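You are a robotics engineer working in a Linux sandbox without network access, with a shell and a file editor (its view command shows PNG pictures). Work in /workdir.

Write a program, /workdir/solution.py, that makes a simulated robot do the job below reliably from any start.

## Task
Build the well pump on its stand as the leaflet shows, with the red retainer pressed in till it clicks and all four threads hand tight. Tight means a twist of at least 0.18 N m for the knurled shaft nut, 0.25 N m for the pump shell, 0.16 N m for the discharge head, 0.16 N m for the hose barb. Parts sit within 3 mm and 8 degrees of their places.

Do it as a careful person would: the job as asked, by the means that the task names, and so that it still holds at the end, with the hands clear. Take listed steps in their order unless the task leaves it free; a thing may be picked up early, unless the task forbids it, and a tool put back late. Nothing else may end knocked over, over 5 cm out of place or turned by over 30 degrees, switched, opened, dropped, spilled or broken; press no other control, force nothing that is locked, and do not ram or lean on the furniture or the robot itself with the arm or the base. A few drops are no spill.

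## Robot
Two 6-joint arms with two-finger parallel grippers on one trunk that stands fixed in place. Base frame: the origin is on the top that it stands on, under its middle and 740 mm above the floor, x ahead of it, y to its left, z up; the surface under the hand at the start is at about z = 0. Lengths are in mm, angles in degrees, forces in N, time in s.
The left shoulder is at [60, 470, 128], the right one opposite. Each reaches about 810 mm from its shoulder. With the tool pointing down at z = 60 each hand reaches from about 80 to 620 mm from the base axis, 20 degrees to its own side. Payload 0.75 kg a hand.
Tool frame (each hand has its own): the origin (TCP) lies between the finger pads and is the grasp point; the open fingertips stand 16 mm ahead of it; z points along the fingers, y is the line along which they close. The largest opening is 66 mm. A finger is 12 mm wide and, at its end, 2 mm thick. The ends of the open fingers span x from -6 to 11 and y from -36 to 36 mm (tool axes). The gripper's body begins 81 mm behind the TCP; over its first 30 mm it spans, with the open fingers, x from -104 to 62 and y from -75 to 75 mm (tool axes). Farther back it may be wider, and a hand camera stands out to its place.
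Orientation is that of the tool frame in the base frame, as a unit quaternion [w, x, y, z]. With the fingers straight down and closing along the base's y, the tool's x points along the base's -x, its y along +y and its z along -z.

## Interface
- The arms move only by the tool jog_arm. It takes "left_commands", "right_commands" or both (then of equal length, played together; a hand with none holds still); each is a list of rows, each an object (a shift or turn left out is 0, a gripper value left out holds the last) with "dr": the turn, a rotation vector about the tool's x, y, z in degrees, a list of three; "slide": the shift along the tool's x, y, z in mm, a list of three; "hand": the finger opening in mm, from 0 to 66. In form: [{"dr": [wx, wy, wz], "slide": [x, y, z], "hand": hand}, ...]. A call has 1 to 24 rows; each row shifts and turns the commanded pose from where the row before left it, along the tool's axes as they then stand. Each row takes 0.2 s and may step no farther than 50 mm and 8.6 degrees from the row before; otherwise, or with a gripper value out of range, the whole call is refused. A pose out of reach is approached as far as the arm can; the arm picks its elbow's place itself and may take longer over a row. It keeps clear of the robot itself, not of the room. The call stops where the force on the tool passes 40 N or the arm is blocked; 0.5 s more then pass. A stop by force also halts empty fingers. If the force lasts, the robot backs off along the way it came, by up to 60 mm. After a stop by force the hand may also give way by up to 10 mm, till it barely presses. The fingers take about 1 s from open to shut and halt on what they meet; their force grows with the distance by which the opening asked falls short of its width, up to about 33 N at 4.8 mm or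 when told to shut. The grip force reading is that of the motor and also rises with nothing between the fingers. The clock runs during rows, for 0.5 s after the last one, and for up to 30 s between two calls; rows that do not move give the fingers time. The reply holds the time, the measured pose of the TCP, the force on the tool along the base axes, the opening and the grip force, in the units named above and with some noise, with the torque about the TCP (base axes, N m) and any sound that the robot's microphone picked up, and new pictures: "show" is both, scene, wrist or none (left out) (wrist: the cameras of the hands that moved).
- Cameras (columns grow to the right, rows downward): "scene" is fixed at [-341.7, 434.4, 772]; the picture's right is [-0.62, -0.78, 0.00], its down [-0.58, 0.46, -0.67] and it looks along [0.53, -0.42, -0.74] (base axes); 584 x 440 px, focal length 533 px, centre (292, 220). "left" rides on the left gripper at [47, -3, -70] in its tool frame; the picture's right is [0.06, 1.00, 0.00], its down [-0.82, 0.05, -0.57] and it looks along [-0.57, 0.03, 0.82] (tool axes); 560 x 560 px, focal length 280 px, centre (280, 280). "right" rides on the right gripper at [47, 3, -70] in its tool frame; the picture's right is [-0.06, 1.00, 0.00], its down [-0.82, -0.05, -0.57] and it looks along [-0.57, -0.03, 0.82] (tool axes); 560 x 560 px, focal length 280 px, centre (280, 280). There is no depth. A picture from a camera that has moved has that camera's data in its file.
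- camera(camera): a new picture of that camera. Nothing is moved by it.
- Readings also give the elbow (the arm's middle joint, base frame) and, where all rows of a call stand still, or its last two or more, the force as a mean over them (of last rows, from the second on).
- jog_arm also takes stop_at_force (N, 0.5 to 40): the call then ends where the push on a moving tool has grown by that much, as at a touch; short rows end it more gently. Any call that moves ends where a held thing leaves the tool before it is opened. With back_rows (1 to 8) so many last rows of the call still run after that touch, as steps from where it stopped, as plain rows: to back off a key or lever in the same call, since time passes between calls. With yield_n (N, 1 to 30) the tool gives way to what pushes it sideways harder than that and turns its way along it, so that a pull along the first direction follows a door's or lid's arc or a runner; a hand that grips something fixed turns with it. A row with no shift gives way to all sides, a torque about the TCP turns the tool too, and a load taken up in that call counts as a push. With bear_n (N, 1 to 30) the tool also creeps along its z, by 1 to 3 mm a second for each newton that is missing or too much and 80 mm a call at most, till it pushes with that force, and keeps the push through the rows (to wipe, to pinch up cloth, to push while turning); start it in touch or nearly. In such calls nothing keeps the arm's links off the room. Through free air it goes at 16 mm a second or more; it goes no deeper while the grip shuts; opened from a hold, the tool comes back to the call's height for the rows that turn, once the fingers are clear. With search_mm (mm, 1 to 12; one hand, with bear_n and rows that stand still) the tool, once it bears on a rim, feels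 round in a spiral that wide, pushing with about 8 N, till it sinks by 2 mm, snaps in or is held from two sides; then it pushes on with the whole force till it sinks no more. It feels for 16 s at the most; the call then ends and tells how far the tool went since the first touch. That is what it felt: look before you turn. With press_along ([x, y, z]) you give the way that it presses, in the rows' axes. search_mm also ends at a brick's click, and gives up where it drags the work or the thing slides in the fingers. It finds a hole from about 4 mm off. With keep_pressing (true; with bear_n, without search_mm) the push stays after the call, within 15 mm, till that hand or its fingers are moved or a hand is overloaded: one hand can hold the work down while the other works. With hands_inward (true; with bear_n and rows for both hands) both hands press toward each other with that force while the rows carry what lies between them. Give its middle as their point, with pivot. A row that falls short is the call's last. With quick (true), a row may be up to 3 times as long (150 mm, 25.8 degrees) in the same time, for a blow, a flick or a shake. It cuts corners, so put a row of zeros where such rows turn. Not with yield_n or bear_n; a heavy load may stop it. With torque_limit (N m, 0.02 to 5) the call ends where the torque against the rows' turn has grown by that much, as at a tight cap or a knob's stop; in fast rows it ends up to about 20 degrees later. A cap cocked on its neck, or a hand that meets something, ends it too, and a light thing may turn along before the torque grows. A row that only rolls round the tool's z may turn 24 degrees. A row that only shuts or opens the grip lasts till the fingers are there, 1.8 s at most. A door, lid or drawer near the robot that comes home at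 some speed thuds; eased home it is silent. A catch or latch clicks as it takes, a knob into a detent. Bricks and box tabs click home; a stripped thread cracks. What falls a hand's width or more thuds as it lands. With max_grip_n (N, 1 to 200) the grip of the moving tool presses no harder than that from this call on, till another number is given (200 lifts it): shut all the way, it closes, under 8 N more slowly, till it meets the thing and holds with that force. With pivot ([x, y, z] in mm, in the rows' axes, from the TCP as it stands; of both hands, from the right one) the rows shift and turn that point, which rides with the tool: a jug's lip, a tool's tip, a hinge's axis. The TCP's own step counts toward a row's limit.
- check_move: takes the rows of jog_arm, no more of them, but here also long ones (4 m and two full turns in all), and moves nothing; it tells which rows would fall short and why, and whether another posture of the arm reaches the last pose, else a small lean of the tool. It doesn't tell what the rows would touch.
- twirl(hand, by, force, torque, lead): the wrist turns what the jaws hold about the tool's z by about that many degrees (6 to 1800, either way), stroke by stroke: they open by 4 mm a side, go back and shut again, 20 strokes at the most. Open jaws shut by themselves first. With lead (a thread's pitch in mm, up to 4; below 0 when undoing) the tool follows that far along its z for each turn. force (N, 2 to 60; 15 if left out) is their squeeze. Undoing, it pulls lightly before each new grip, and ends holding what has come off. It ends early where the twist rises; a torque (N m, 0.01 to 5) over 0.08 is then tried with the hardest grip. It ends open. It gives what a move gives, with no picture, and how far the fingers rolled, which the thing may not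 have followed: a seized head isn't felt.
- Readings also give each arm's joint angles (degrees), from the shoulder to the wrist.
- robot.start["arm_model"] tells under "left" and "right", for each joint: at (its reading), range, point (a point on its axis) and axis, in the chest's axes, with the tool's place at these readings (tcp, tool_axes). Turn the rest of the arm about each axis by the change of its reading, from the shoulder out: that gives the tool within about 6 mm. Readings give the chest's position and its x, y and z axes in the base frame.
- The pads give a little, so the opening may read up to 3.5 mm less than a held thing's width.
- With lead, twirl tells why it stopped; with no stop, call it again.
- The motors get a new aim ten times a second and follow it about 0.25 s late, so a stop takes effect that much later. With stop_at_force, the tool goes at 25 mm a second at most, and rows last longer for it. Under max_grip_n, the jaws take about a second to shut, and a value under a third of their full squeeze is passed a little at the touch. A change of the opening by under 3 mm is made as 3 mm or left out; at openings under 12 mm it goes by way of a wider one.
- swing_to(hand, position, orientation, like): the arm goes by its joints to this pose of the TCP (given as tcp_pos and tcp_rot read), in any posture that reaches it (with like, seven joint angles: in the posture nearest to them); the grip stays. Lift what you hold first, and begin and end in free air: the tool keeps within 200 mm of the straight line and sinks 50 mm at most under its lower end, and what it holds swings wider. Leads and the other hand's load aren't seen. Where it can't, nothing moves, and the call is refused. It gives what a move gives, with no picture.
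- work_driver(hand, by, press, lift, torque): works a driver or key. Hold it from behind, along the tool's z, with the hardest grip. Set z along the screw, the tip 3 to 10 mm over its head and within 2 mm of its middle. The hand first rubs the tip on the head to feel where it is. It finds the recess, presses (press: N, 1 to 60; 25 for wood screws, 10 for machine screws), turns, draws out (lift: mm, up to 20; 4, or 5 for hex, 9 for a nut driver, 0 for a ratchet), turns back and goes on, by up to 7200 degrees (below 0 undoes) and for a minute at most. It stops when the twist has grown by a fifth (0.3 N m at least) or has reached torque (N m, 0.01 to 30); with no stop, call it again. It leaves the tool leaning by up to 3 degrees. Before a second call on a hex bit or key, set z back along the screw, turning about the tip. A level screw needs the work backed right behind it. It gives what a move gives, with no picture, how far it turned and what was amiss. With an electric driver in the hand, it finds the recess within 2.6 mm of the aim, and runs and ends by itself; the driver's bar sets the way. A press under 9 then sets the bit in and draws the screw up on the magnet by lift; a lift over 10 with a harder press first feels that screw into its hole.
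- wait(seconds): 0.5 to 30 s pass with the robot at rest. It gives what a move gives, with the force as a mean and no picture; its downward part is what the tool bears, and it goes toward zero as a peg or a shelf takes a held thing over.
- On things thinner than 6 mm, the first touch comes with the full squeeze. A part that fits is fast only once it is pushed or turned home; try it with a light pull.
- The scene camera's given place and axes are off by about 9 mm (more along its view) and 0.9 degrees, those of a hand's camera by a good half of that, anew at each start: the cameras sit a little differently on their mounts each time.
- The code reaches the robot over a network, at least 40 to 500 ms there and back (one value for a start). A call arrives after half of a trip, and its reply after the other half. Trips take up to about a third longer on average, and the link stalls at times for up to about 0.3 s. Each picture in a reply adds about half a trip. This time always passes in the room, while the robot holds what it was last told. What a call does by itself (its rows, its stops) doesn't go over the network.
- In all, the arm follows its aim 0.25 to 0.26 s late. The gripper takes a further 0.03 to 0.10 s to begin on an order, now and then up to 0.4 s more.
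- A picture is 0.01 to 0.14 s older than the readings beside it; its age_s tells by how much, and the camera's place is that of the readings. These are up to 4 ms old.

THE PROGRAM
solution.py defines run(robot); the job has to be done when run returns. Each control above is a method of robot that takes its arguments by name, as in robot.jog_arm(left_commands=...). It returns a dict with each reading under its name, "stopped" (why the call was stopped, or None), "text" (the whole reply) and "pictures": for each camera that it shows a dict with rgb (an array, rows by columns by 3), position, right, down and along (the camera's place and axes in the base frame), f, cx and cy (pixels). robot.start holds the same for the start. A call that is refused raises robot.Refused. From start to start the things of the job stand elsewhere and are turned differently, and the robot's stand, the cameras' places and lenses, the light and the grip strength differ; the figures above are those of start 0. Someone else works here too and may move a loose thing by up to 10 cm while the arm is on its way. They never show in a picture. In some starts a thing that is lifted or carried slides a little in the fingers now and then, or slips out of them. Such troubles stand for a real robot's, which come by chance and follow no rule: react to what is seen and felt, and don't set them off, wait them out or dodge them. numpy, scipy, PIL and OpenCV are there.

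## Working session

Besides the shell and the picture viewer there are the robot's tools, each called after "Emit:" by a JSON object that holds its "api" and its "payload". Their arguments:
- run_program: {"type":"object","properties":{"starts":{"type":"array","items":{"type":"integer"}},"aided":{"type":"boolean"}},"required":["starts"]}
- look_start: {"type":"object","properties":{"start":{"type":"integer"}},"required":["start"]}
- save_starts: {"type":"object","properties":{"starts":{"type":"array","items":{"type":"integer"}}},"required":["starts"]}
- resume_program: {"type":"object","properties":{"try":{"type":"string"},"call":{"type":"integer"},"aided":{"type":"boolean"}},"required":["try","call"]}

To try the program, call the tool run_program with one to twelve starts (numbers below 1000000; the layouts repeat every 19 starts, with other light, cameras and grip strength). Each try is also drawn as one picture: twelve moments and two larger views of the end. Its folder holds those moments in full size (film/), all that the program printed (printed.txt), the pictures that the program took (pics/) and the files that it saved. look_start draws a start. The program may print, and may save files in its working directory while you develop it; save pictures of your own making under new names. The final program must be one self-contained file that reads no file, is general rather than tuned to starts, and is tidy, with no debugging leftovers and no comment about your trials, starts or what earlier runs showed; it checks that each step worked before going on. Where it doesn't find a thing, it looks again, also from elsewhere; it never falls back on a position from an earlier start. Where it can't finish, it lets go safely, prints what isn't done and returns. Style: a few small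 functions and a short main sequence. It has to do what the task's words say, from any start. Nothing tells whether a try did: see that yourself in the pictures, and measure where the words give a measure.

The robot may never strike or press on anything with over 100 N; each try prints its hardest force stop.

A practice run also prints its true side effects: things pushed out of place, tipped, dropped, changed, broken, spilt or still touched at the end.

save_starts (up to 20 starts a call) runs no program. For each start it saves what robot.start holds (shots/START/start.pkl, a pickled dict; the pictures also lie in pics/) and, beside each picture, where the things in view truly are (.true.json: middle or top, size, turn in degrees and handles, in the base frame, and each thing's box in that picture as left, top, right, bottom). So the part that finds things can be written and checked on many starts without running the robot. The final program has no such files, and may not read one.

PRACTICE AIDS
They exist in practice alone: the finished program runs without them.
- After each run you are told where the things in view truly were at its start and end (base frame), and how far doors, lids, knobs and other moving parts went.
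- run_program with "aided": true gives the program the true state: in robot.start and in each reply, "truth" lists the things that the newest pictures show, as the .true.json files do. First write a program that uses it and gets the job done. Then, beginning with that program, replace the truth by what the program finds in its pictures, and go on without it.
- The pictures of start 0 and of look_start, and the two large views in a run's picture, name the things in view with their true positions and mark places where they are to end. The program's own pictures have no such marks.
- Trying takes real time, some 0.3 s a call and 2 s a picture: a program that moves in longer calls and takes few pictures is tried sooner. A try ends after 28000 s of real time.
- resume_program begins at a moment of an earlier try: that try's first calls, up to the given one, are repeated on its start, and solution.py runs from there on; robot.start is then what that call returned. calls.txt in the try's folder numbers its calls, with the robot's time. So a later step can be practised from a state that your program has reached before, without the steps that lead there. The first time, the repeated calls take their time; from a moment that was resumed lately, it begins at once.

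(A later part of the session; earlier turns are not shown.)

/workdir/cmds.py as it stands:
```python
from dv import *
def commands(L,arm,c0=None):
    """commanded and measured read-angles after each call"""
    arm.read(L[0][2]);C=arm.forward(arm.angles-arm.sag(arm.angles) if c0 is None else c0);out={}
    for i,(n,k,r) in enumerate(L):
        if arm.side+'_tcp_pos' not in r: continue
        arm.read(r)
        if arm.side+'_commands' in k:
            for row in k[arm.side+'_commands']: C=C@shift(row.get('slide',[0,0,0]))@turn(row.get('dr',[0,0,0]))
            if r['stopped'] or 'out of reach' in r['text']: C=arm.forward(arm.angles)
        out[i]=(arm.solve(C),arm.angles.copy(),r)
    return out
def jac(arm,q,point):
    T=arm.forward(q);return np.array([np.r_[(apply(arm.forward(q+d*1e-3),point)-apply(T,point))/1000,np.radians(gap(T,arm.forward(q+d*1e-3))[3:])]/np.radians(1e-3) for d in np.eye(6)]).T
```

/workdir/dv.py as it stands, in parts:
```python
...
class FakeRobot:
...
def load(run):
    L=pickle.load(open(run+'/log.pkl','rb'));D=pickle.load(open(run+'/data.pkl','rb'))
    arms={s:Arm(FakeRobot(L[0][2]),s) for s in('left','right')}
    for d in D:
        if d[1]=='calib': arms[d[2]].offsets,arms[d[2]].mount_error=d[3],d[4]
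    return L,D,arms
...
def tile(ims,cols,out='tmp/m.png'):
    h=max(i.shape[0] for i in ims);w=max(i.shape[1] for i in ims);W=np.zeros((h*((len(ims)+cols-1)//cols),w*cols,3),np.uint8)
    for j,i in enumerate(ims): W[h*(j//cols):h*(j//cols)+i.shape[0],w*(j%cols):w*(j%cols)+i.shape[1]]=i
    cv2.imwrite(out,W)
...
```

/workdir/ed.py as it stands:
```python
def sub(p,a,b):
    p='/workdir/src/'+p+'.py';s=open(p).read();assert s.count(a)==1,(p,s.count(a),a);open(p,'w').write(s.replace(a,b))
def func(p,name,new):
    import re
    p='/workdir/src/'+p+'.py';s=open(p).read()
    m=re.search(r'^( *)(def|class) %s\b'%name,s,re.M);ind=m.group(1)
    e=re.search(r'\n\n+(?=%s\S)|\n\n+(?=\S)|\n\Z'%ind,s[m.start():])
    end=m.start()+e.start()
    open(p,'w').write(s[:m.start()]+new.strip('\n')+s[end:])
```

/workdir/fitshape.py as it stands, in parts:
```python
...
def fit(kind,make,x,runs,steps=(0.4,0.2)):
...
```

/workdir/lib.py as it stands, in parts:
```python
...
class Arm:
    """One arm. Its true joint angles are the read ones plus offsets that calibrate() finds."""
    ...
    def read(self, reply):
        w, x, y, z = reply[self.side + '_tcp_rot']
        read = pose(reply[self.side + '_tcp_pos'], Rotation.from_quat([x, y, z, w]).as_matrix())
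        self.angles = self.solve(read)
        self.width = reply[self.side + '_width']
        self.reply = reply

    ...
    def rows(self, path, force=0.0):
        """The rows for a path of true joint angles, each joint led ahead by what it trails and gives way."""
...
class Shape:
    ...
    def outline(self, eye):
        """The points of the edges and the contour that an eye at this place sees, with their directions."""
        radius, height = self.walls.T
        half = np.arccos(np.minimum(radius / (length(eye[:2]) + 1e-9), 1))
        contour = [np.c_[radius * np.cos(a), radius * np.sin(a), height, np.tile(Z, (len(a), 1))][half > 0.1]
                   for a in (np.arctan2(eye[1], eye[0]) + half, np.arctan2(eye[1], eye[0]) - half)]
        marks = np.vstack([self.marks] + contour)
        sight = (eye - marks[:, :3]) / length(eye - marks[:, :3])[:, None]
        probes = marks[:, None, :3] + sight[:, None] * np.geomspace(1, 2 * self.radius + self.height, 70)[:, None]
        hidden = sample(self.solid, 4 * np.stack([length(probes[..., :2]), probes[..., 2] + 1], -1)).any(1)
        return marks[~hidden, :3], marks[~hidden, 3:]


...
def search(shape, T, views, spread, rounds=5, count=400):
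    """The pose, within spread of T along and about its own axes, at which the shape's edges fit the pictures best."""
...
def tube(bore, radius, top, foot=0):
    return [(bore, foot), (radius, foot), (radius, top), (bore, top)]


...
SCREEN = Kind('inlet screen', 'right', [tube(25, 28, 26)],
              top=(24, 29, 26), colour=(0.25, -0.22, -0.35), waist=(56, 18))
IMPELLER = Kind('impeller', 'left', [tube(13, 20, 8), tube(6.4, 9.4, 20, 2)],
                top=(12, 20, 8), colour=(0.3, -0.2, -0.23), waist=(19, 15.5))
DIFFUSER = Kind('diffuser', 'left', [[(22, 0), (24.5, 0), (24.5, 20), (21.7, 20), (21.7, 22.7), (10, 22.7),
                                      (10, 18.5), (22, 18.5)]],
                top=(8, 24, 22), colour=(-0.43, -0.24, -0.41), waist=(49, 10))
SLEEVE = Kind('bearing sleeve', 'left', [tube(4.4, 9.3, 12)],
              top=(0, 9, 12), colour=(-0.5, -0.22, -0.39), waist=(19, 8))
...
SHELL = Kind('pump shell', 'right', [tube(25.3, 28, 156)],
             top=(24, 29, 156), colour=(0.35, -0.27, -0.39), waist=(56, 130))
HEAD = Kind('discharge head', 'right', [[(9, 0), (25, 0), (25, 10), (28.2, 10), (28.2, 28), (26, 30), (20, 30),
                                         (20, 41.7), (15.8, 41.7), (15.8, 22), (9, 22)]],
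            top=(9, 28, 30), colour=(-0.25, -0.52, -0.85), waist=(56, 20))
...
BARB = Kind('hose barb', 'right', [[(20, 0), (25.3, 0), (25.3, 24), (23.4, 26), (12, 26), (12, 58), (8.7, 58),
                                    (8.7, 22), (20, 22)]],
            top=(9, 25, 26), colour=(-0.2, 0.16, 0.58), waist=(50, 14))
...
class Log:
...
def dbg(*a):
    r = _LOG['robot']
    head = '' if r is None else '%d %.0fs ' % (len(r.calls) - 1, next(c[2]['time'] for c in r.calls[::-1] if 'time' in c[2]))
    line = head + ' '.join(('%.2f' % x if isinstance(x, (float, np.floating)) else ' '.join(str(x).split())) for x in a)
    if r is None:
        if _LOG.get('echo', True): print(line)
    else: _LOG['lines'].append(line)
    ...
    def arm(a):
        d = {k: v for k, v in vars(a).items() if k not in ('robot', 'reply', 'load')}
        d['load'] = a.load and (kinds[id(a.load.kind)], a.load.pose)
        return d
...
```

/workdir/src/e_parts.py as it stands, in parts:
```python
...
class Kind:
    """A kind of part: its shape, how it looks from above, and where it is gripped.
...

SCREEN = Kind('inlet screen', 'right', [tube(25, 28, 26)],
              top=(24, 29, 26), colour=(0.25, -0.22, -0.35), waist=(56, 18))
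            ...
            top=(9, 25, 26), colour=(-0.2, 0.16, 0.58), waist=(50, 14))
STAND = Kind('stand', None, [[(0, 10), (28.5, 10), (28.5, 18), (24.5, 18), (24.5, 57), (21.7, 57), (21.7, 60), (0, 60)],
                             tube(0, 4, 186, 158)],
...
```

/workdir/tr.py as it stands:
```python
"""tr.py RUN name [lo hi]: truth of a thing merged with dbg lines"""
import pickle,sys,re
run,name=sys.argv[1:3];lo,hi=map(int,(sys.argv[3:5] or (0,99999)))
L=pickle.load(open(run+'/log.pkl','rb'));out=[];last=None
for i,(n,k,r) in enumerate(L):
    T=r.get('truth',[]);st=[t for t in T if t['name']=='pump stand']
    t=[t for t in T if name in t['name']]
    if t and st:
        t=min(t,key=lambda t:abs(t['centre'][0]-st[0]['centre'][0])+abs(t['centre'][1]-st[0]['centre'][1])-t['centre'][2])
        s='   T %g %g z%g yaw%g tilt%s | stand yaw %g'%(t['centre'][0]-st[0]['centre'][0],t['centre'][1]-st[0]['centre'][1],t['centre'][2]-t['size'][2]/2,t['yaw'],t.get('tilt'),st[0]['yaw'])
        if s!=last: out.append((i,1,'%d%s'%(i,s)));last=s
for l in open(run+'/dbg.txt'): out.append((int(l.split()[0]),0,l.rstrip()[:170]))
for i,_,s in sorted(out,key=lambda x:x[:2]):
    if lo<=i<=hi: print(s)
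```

View /workdir/tmp/m.png

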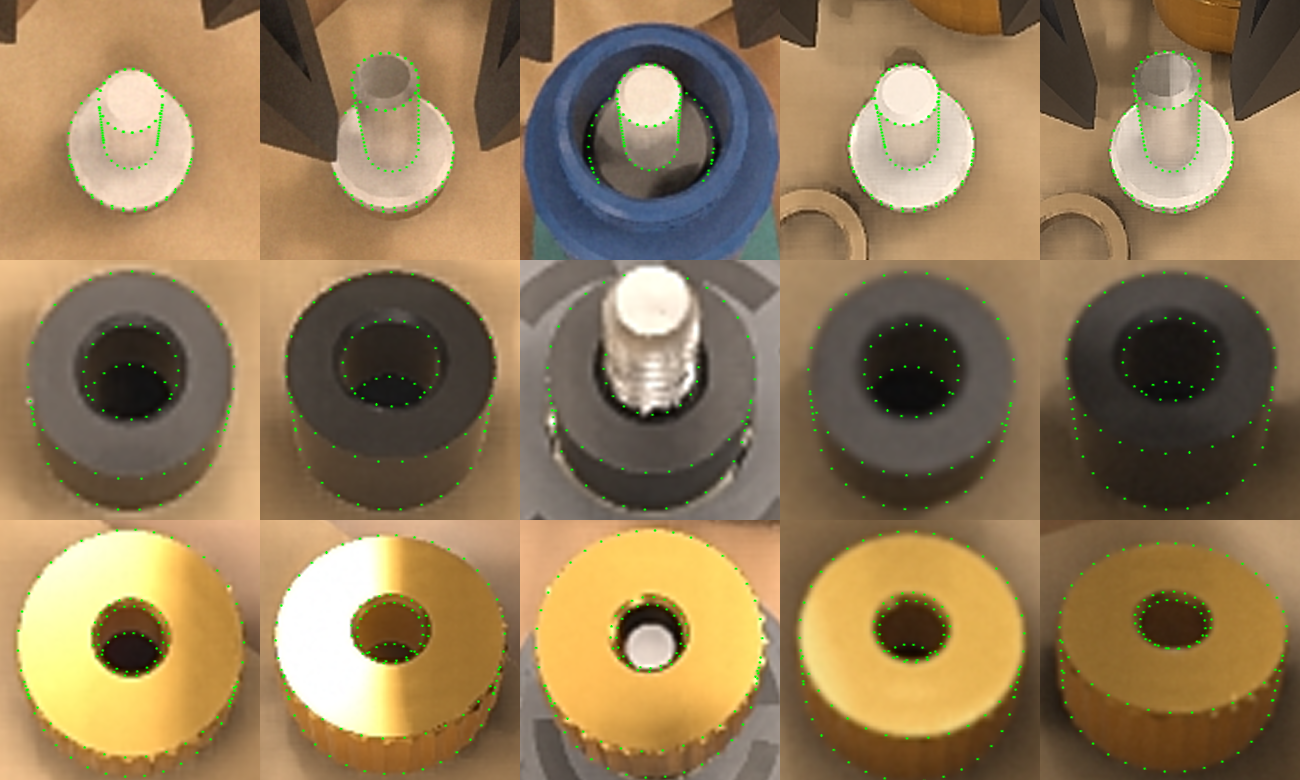

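```bash
cd /workdir && export OMP_NUM_THREADS=1 && cat > t5.py <<'E'
from fitshape import *
runs=['runs/037_start%d'%s for s in (1,2,4,11,14)]
if sys.argv[1]=='a':
    ims=fit(SLEEVE,lambda b,c,r:[[(b,0),(r,0),(r,12),(c,12),(b,11.2)]],[4.3,5.1,9.5],runs,(.2,.1))[:0]
    ims+=fit(IMPELLER,lambda b,r,h,hb,hr:[tube(b,r,h),tube(hb,hr,20,2)],[13,20,8,6.4,9.4],runs,(.3,.15))[:3]
    ims+=fit(DIFFUSER,lambda bi,r,z,rs,h,b,zb:[[(bi,0),(r,0),(r,z),(rs,z),(rs,h),(b,h),(b,zb),(bi,zb)]],[22,24.5,20,21.7,22.7,10,18.5],runs,(.4,.2))[:3]
    ims+=fit(SCREEN,lambda b,r:[tube(b,r,26)],[25,28],runs,(.3,.15))[:3]
    tile(ims,3,'tmp/a.png')
else:
    ims=fit(HEAD,lambda r,z1,z2,r2,z3,rn,h,b,zb,bb:[[(bb,0),(25,0),(25,z1),(r,z1),(r,z2),(r2,z3),(rn,z3),(rn,h),(b,h),(b,zb),(bb,zb)]],[28.2,10,28,26,30,20,41.7,15.8,22,9],runs,(.6,.3))[:3]
    ims+=fit(BARB,lambda r,z2,r2,z3,rn,h,b:[[(20,0),(r,0),(r,z2),(r2,z3),(rn,z3),(rn,h),(b,h),(b,22),(20,22)]],[25.3,24,23.4,26,12,58,8.7],runs,(.6,.3))[:3]
    ims+=fit(SHELL,lambda b,r:[tube(b,r,156)],[25.3,28],runs,(.3,.15))[:3]
    tile(ims,3,'tmp/b.png')
E
(python t5.py a > tmp/a.txt & python t5.py b > tmp/b.txt; wait); cat tmp/a.txt tmp/b.txt; python -c "
import cv2,numpy as np
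cv2.imwrite('tmp/m.png',np.hstack([cv2.imread('tmp/a.png'),cv2.imread('tmp/b.png')]))"
```

```text
bearing sleeve 15 0.6431077685994802
[4.3 5.1 9.3] 0.6841966212097718
impeller 14 0.5373011594677278
[12.85 20.15  8.15  6.1   9.55] 0.5878013293094729
diffuser 8 0.5605283773114256
[21.6 24.5 20.2 21.1 22.7 10.  17.9] 0.581876503316911
inlet screen 14 0.5501231112795184
[25.6 28. ] 0.6005947187490747
discharge head 12 0.5961889434707772
[28.2 10.9 27.4 26.  30.6 20.  41.4 15.8 22.6  9. ] 0.6590218100645774
hose barb 6 0.5348701036650577
[25.3 24.  23.4 26.3 11.4 58.   8.7] 0.6052920230441466
pump shell 12 0.608863679713699
[25.6 28. ] 0.6300616806794738
```

View /workdir/tmp/m.png

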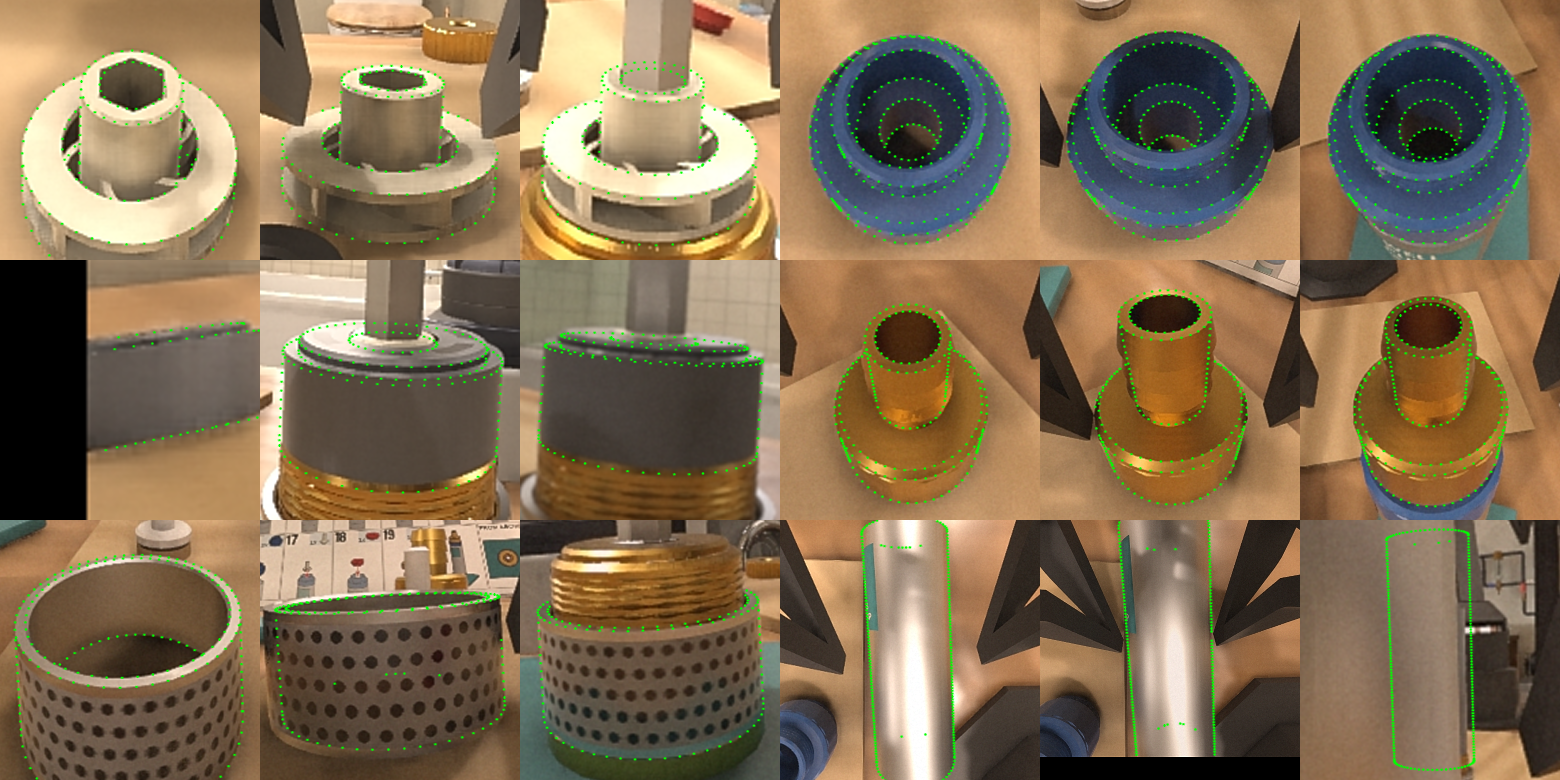

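```bash
cd /workdir && export OMP_NUM_THREADS=1 && python - <<'E'
from ed import *
s=open('src/e_parts.py').read()
a,b=s.index("SCREEN = Kind("),s.index("STAND = Kind(")
s=s[:a]+'''SCREEN = Kind('inlet screen', 'right', [tube(25.5, 28, 26)],
              top=(24, 29, 26), colour=(0.25, -0.22, -0.35), waist=(56, 18))
IMPELLER = Kind('impeller', 'left', [tube(12.9, 20.1, 8.1), tube(6.2, 9.5, 20, 2)],
                top=(12, 20, 8), colour=(0.3, -0.2, -0.23), waist=(19, 15.5))
DIFFUSER = Kind('diffuser', 'left', [[(21.8, 0), (24.5, 0), (24.5, 20.1), (21.4, 20.1), (21.4, 22.6), (10, 22.6),
                                      (10, 18), (21.8, 18)]],
                top=(8, 24, 22), colour=(-0.43, -0.24, -0.41), waist=(49, 10))
SLEEVE = Kind('bearing sleeve', 'left', [[(4.3, 0), (9.4, 0), (9.4, 12), (5.1, 12), (4.3, 11.2)]],
              top=(0, 9, 12), colour=(-0.5, -0.22, -0.39), waist=(19, 8))
NUT = Kind('shaft nut', 'left', [[(4.1, 0), (14.1, 0), (14.1, 12), (4.9, 12), (4.1, 11.2)]],
           top=(4, 14, 12), colour=(0.1, 0.0, 0.5), waist=(27, 7))
SHELL = Kind('pump shell', 'right', [tube(25.5, 28, 156)],
             top=(24, 29, 156), colour=(0.35, -0.27, -0.39), waist=(56, 130))
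HEAD = Kind('discharge head', 'right', [[(9, 0), (25, 0), (25, 10.6), (28.2, 10.6), (28.2, 27.6), (26, 30.4), (20, 30.4),
                                         (20, 41.5), (15.8, 41.5), (15.8, 22.5), (9, 22.5)]],
            top=(9, 28, 30), colour=(-0.25, -0.52, -0.85), waist=(56, 20))
POPPET = Kind('valve poppet', 'right', [[(0, 0), (6.8, 0), (6.8, 9.9), (14, 9.9), (14, 12.8), (6, 12.8), (6, 41.6),
                                         (0, 41.6)]],
              top=(0, 14, 13), colour=(0.3, -0.23, -0.33), waist=(12, 36))
RETAINER = Kind('retainer', 'right', [[(8, 0), (14.3, 0), (15.8, 2), (15.8, 6), (18.5, 6), (18.5, 14), (6.5, 14),
                                       (6.5, 2)]],
                top=(6, 18, 14), colour=(0.0, 0.85, -0.3), waist=(37, 12))
BARB = Kind('hose barb', 'right', [[(20, 0), (25.3, 0), (25.3, 24), (23.4, 26.2), (11.4, 26.2), (11.4, 58), (8.7, 58),
                                    (8.7, 22), (20, 22)]],
            top=(9, 25, 26), colour=(-0.2, 0.16, 0.58), waist=(50, 14))
'''+s[b:]
open('src/e_parts.py','w').write(s)
sub('c_view','2 * self.radius + self.height, 70)','2 * self.radius + self.height, 100)')
E
cat > st.py <<'E'
"""st.py RUNNO: per start: step times, catches, twists, low supports"""
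import sys,re,glob
for f in sorted(glob.glob('runs/%s_start*/dbg.txt'%sys.argv[1]),key=lambda f:int(re.search(r'start(\d+)',f)[1])):
    step='';ev=[];tw={};low={};t0=0;times=[];fmax={};prev=None
    for l in open(f):
        w=l.split()
        if len(w)<3: continue
        if w[2]=='=====': step=w[3];t=int(w[1][:-1]);times.append(t-t0);t0=t
        if w[2] in('CAUGHT',): ev.append('%s@%s C%s'%(step,w[0],w[3]))
        if w[2]=='CUT' and 'torque' not in l: ev.append('%s@%s CUT'%(step,w[0]))
        if w[2]=='TROUBLE': ev.append('%s@%s T:%s'%(step,w[0],' '.join(w[4:])[-34:]))
        if w[2]=='set': ev.append('%s@%s set'%(step,w[0]))
        if w[2]=='SOUND': ev.append(w[3])
        if w[2]=='twist': tw.setdefault(step,[]).append(float(w[4]))
        if w[2]=='press':
            z=float(re.findall(r'\[([^\]]*)\]',l)[0].split()[2]);F=float(l.split(']')[2].split()[0])
            if prev and prev-z>5 and step in('s1','s3','s5','s7','s9'): fmax[step]=max(fmax.get(step,0),F)
            prev=z
        if w[2] in('look','load','stand','released'):
            s=float(l.split(']')[-1].split()[0])
            if s<low.get(w[2],(9,))[0]: low[w[2]]=(s,step+'@'+w[0])
    print(f.split('/')[1],'| twist',{k:'%.2f/%d'%(v[-1],len(v)) for k,v in tw.items()},'| slide',[round(v) for v in fmax.values()],'|',' '.join('%s %.2f %s'%(k,*v) for k,v in low.items()))
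    print('    ','; '.join(ev))
    if '-t' in sys.argv: print('    ',times)
E
python st.py 037 -t | cut -c1-420
```

```text
037_start1 | twist {'s12': '0.34/12', 's13': '0.64/7', 's14': '0.35/12', 's17': '0.87/4'} | slide [16, 9, 20, 21, 3] | look 0.51 s0@24 load 0.53 s6@216 stand 0.43 s2@117 released 0.54 s4@176
     s10@313 CUT; s10@313 T:left arm was held up; s12@382 T:shaft nut is not home; s13@467 set; s15@639 T:valve poppet is not home; snap
     [72, 80, 74, 67, 70, 57, 61, 56, 59, 50, 50, 82, 43, 216, 174, 138, 90, 51]
037_start2 | twist {'s12': '0.46/14', 's13': '0.50/6', 's14': '0.36/9'} | slide [16, 13, 5, 18, 1] | look 0.28 s15@716 load 0.43 s15@611 stand 0.35 s2@124 released 0.49 s2@124
     s11@356 T:bearing sleeve is not home; s15@596 C212.12; s15@607 C220.78; s15@618 C225.24; s15@634 T:valve poppet is not home; s15@651 T:valve poppet is not where it was; s15@667 T:valve poppet is not where it was; s15@684 T:valve poppet is not where it was; s15@701 T:valve poppet is not where it was; s15@716 T:valve poppet is not where it was; s15@733 T:valve poppet is not where it was
     [71, 88, 74, 71, 67, 58, 60, 56, 58, 58, 50, 52, 83, 186, 150, 119]
037_start4 | twist {'s12': '0.41/9', 's13': '0.57/11', 's14': '0.34/10', 's17': '0.34/2'} | slide [8, 6, 13, 12, 2] | stand -70.51 @22 look 0.34 s15@702 load 0.42 s17@798 released 0.48 s4@207
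     s0@29 CUT; s0@29 T: screen slipped out of the fingers; s11@389 C185.47; s15@652 T:valve poppet is not home; s15@668 T:valve poppet is not where it was; s15@685 T:valve poppet is not where it was; s15@702 T:valve poppet is not where it was; s15@718 T:valve poppet is not where it was; s15@735 T:valve poppet is not where it was; snap; s17@774 T:hose barb is not where it was
     [67, 146, 69, 63, 65, 52, 60, 54, 53, 47, 58, 43, 49, 176, 135, 110, 322, 42]
037_start11 | twist {} | slide [13, 18, 15, 17, 3] | look 0.42 s6@225 load 0.41 s8@317 stand 0.33 s0@59 released 0.44 s5@222
     s0@59 T:stand is not where it was; s6@229 T:fingers missed the diffuser; s8@313 C122.35; s11@390 T:bearing sleeve is not home; s11@402 T:bearing sleeve cannot be gripped; s11@415 T:bearing sleeve cannot be gripped; s11@428 T:bearing sleeve cannot be gripped; s11@441 T:bearing sleeve cannot be gripped; s11@453 T:bearing sleeve cannot be gripped; s11@463 T:bearing sleeve cannot be gripped
     [71, 82, 74, 71, 66, 58, 60, 109, 61, 55, 54, 45]
037_start14 | twist {'s12': '0.39/7', 's13': '0.59/10', 's14': '0.33/9'} | slide [12, 9, 8, 21, 3] | stand 0.36 s0@75 look 0.18 s1@78 load 0.49 s0@42 released 0.50 s8@331
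     s1@78 T:impeller is not where it was; s12@411 T:shaft nut is not home; s15@644 T:valve poppet is not home; s15@660 T:valve poppet is not where it was; s15@676 T:valve poppet is not where it was; s15@692 T:valve poppet is not where it was; s15@708 T:valve poppet is not where it was; s15@725 T:valve poppet is not where it was; s15@742 T:valve poppet is not where it was
     [111, 79, 119, 55, 53, 51, 58, 45, 58, 44, 55, 40, 28, 188, 128, 104]
```

```bash
cd /workdir && python tr.py runs/037_start1 barb 722 741 | grep -v trim | cut -c1-110; echo; python tr.py runs/037_start2 poppet 588 631 | grep -v -E "trim|stand  *\[" | cut -c1-110 | head -50; python tr.py runs/037_start4 barb 836 852 | grep -v trim | cut -c1-110
```

```text
723 1588s CUT right ['stopped in row 8 (right hand): the torque grew by the amount asked; the commanded pose i
723 1588s stroke [ 0.1 1.44 236.27] -33.85 48.70 -0.34
730 1596s on thread [ 0.31 -0.2 221.39] 0.68 0.57
734 1602s twist -25.97 0.33 49.20
735 1604s twist -24.53 0.33 49.00
736 1605s twist -23.85 0.82 49.20
737 1607s twist -22.25 0.87 49.20
740 1612s stand [ 0.23 0.45 -0.03] 0.59

588 1317s load [ 0.45 0.7 -0.77 0.19 -0.2 -0.01] 0.66 10.50
588 1317s fitting 4.25 290 204 [ 73.3 32.48 44.98 0.34 102.73 3.14]
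588   T -2 0 z245 yaw170 tilt1 | stand yaw -159
589   T 1 1 z224 yaw180 tilt1 | stand yaw -159
590   T 1 1 z221 yaw180 tilt1 | stand yaw -159
591   T 0 0 z231 yaw-180 tilt0 | stand yaw -159
592   T 2 0 z226 yaw179 tilt0 | stand yaw -159
593   T 0 -2 z225 yaw180 tilt1 | stand yaw -159
594 1327s press [ 1.51 0.83 219.19] [0.15 0.07 0.03] 1.95 [1.22, 2.23, 3.73]
594   T 1 2 z219 yaw180 tilt0 | stand yaw -159
595 1329s press [ 1.88 0.95 212.36] [0.3 0.02 0.06] 3.36 [1.43, 3.15, 5.28]
595   T 1 2 z212 yaw180 tilt0 | stand yaw -159
596 1331s press [ 2.08 1.25 212.12] [ 1.4 -0.32 0.03] 8.85 [0.45, 0.69, 9.55]
596 1331s CAUGHT 212.12 204
596   T 1 2 z212 yaw180 tilt1 | stand yaw -159
597   T 1 2 z214 yaw180 tilt1 | stand yaw -159
598 1334s back 10.17 [-1.19, -4.7, -2.93]
598   T 1 1 z224 yaw180 tilt0 | stand yaw -159
599 1336s back 10.78 [-1.57, -5.07, -3.47]
599   T 1 2 z235 yaw180 tilt0 | stand yaw -159
600 1336s load [ 0.71 0.42 -0.54 -0.84 0.76 -0.01] 0.69 10.50
601   T 3 3 z224 yaw180 tilt2 | stand yaw -159
602   T 1 1 z222 yaw176 tilt13 | stand yaw -159
603   T 1 1 z222 yaw175 tilt14 | stand yaw -159
606 1346s press [ -1.6 -1.23 220.87] [ 0.66 -0.36 0.16] 5.72 [-0.05, -2.76, 15.72]
607 1348s press [ -2.08 -1.35 220.78] [ 0.66 -0.37 0.09] 8.94 [-2.19, -5.82, 17.37]
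607 1348s CAUGHT 220.78 204
607   T 1 1 z221 yaw175 tilt15 | stand yaw -159
609 1351s back 2.99 [-1.89, -5.31, -3.13]
609   T 1 3 z224 yaw175 tilt14 | stand yaw -159
610 1353s back 3.18 [-1.75, -4.92, -3.06]
610   T 0 3 z227 yaw175 tilt14 | stand yaw -159
611 1353s load [ 4.1 -1.7 -1.99 2.79 1.55 -0.05] 0.43 10.60
612   T 1 4 z223 yaw175 tilt13 | stand yaw -159
613   T 2 4 z223 yaw174 tilt11 | stand yaw -159
614   T 2 6 z224 yaw172 tilt6 | stand yaw -159
617 1362s press [ 1.75 1.3 225.45] [ 1.6 -0.48 0.17] 5.53 [-0.92, -0.68, 10.05]
618 1364s press [ 1.66 1.65 225.24] [ 1.6 -0.48 0.17] 8.88 [-1.44, -2.62, 16.97]
618 1364s CAUGHT 225.24 204
619   T 2 6 z224 yaw172 tilt5 | stand yaw -159
620 1368s back 3.83 [-1.84, -6.01, -3.63]
620   T 2 7 z228 yaw173 tilt3 | stand yaw -159
621 1370s back 4.82 [-1.49, -4.02, -3.28]
621   T 3 7 z232 yaw172 tilt3 | stand yaw -159
622 1370s load [-4.17 1.58 0.81 -2.13 -2.61 -0.02] 0.69 10.60
622   T 3 7 z233 yaw172 tilt3 | stand yaw -159
623   T 2 4 z228 yaw172 tilt0 | stand yaw -159
624   T -1 2 z228 yaw172 tilt1 | stand yaw -159
626   T -2 -2 z229 yaw172 tilt2 | stand yaw -159
627   T -1 2 z229 yaw172 tilt1 | stand yaw -159
843 1768s on thread [ -1.42 1.34 220.38] 0.94 0.55
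847 1774s twist -33.83 0.34 50.50
848 1776s twist -32.43 0.34 50.50
851 1780s stand [-0.05 -0.35 -0.14] 0.51
```

```bash
cd /workdir && export OMP_NUM_THREADS=1 && cat > tw.py <<'E'
from cmds import *
for run in sys.argv[1:]:
    L=pickle.load(open(run+'/log.pkl','rb'));calls=[int(l.split()[0]) for l in open(run+'/dbg.txt') if ' twist ' in l]
    groups=np.split(np.array(calls),np.where(np.diff(calls)>1)[0]+1)
    for g in groups:
        side='left' if 'left_commands' in L[g[0]][1] else 'right';arm=Arm(FakeRobot(L[0][2]),side)
        print(run[5:],side,g[0]);q0=None;c=0;rows=[]
        for i in range(g[0]-3,g[-1]+1):
            r=L[i][2];arm.read(r);q0=arm.angles[5] if q0 is None else q0
            if i>=g[0]: c+=sum(x.get('dr',[0,0,0])[2] for x in L[i][1][side+'_commands'])
            T={t['name']:t['yaw'] for t in r.get('truth',[])}
            rows.append([c,arm.angles[5]-q0,r[side+'_ft_torque'][2]*100,r[side+'_contact_force'][2]])
        for n,x in zip(('cmd','q','T','Fz'),np.array(rows).T): print('  %3s'%n,' '.join('%5.1f'%v if n in'q' else '%5.0f'%v for v in x))
E
python tw.py runs/037_start1 runs/037_start4
```

```text
037_start1 right 448
  cmd     0     0     0     3     6     9    12    15    18    21    24    27    30    33    36
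    q   0.0   0.0   0.0   2.3   5.2   8.2  11.0  14.1  17.2  20.2  23.4  26.3  29.3  31.9  34.8
    T     2     0    -6    -2     2     9    10    20    15    22    22    28    29    34    34
   Fz     0     0    -5     2    -2     2     0     0     0    -4     1    -3    -2     2    -3
037_start1 right 536
  cmd     0     0     0     2     3     4     6     8     9    10
    q   0.0  -0.1  -0.1   1.1   2.2   3.7   5.1   6.6   7.6   8.8
    T     5     0     2     9    13    17    26    37    47    64
   Fz    -1     2     1    -1    -1    -2    -1    -1    -1    -4
037_start1 right 604
  cmd     0     0     0     2     3     4     6     8     9    10    12    14    15    16    18
    q   0.0   0.3   0.3   1.2   2.7   4.2   5.9   7.3   8.6  10.0  12.0  13.4  14.6  16.1  17.5
    T     2     4     3    15    18    19    21    22    20    21    29    32    30    35    35
   Fz    -1     0     7     3     6     9     6    10     7     9     7     9     7     7     4
037_start1 right 734
  cmd     0     0     0     2     3     4     6
    q   0.0   0.0   0.0   0.5   1.9   2.6   4.2
    T     7     9     6    33    33    82    87
   Fz     0    -0     0    -0    -0    -0    -1
037_start4 right 484
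  cmd     0     0     0     3     6     9    12    15    18    21    24    27
    q   0.0   0.2   0.2   2.5   5.3   8.2  11.5  14.2  17.1  19.9  22.8  26.0
    T     4    -6   -14     7    18    19    27    29    28    32    35    41
   Fz    -0     3    -6    -5    -6     0     0    -6    -4    -6     1    -6
037_start4 right 558
  cmd     0     0     0     2     3     4     6     8     9    10    12    14    15    16
    q   0.0   0.2   0.2   0.7   2.0   3.5   5.5   6.8   8.1   9.5  11.5  12.5  13.8  15.1
    T     4    12    -4    39    41    38    15    20    21    25    23    37    50    57
   Fz     0     0    -1    -0     2     2     2     0    -1     1     0     1    -0    -1
037_start4 right 622
  cmd     0     0     0     2     3     4     6     8     9    10    12    14    15
    q   0.0   0.4   0.4   0.8   2.4   3.8   5.2   6.7   8.1   9.8  10.9  12.5  14.3
    T     5    -8   -17    20    27    23    25    23    26    28    29    32    34
   Fz    -2     0    -0     1    -0     0     2     1     2     1     0    -0    -0
037_start4 right 847
  cmd     0     0     0     2     3
    q   0.0   0.1   0.1   0.6   2.0
    T     1    -2     1    34    34
   Fz     1     3    -1    -3    -6
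```

```bash
cd /workdir && wc -l src/* && ls
```

```text
   85 src/a_head.py
  195 src/b_arm.py
  190 src/c_view.py
   85 src/d_calib.py
   97 src/e_parts.py
  134 src/f_find.py
   78 src/g_plan.py
  194 src/h_bench.py
  187 src/i_hand.py
  255 src/j_build.py
   68 src/z_dev.py
 1568 total
ba.py
bak
base0.py
build.py
cal.py
cmds.py
ctx.sh
dev0.py
dump.py
dv.py
e1.py
e2.py
e3.py
e4.py
e5.py
e6.py
ed.py
fit.py
fitshape.py
fr.py
fr2.py
g2.py
g3.py
g4.py
geo.py
jt.py
jt2.py
jt3.py
jt4.py
jt5.py
kin.py
lib.py
mont.py
pics
rel.py
runs
sfm.py
shots
solution.py
src
st.py
start0
t1.py
t2.py
t3.py
t4.py
t5.py
t6.py
tmp
tomo.py
tr.py
tw.py
```

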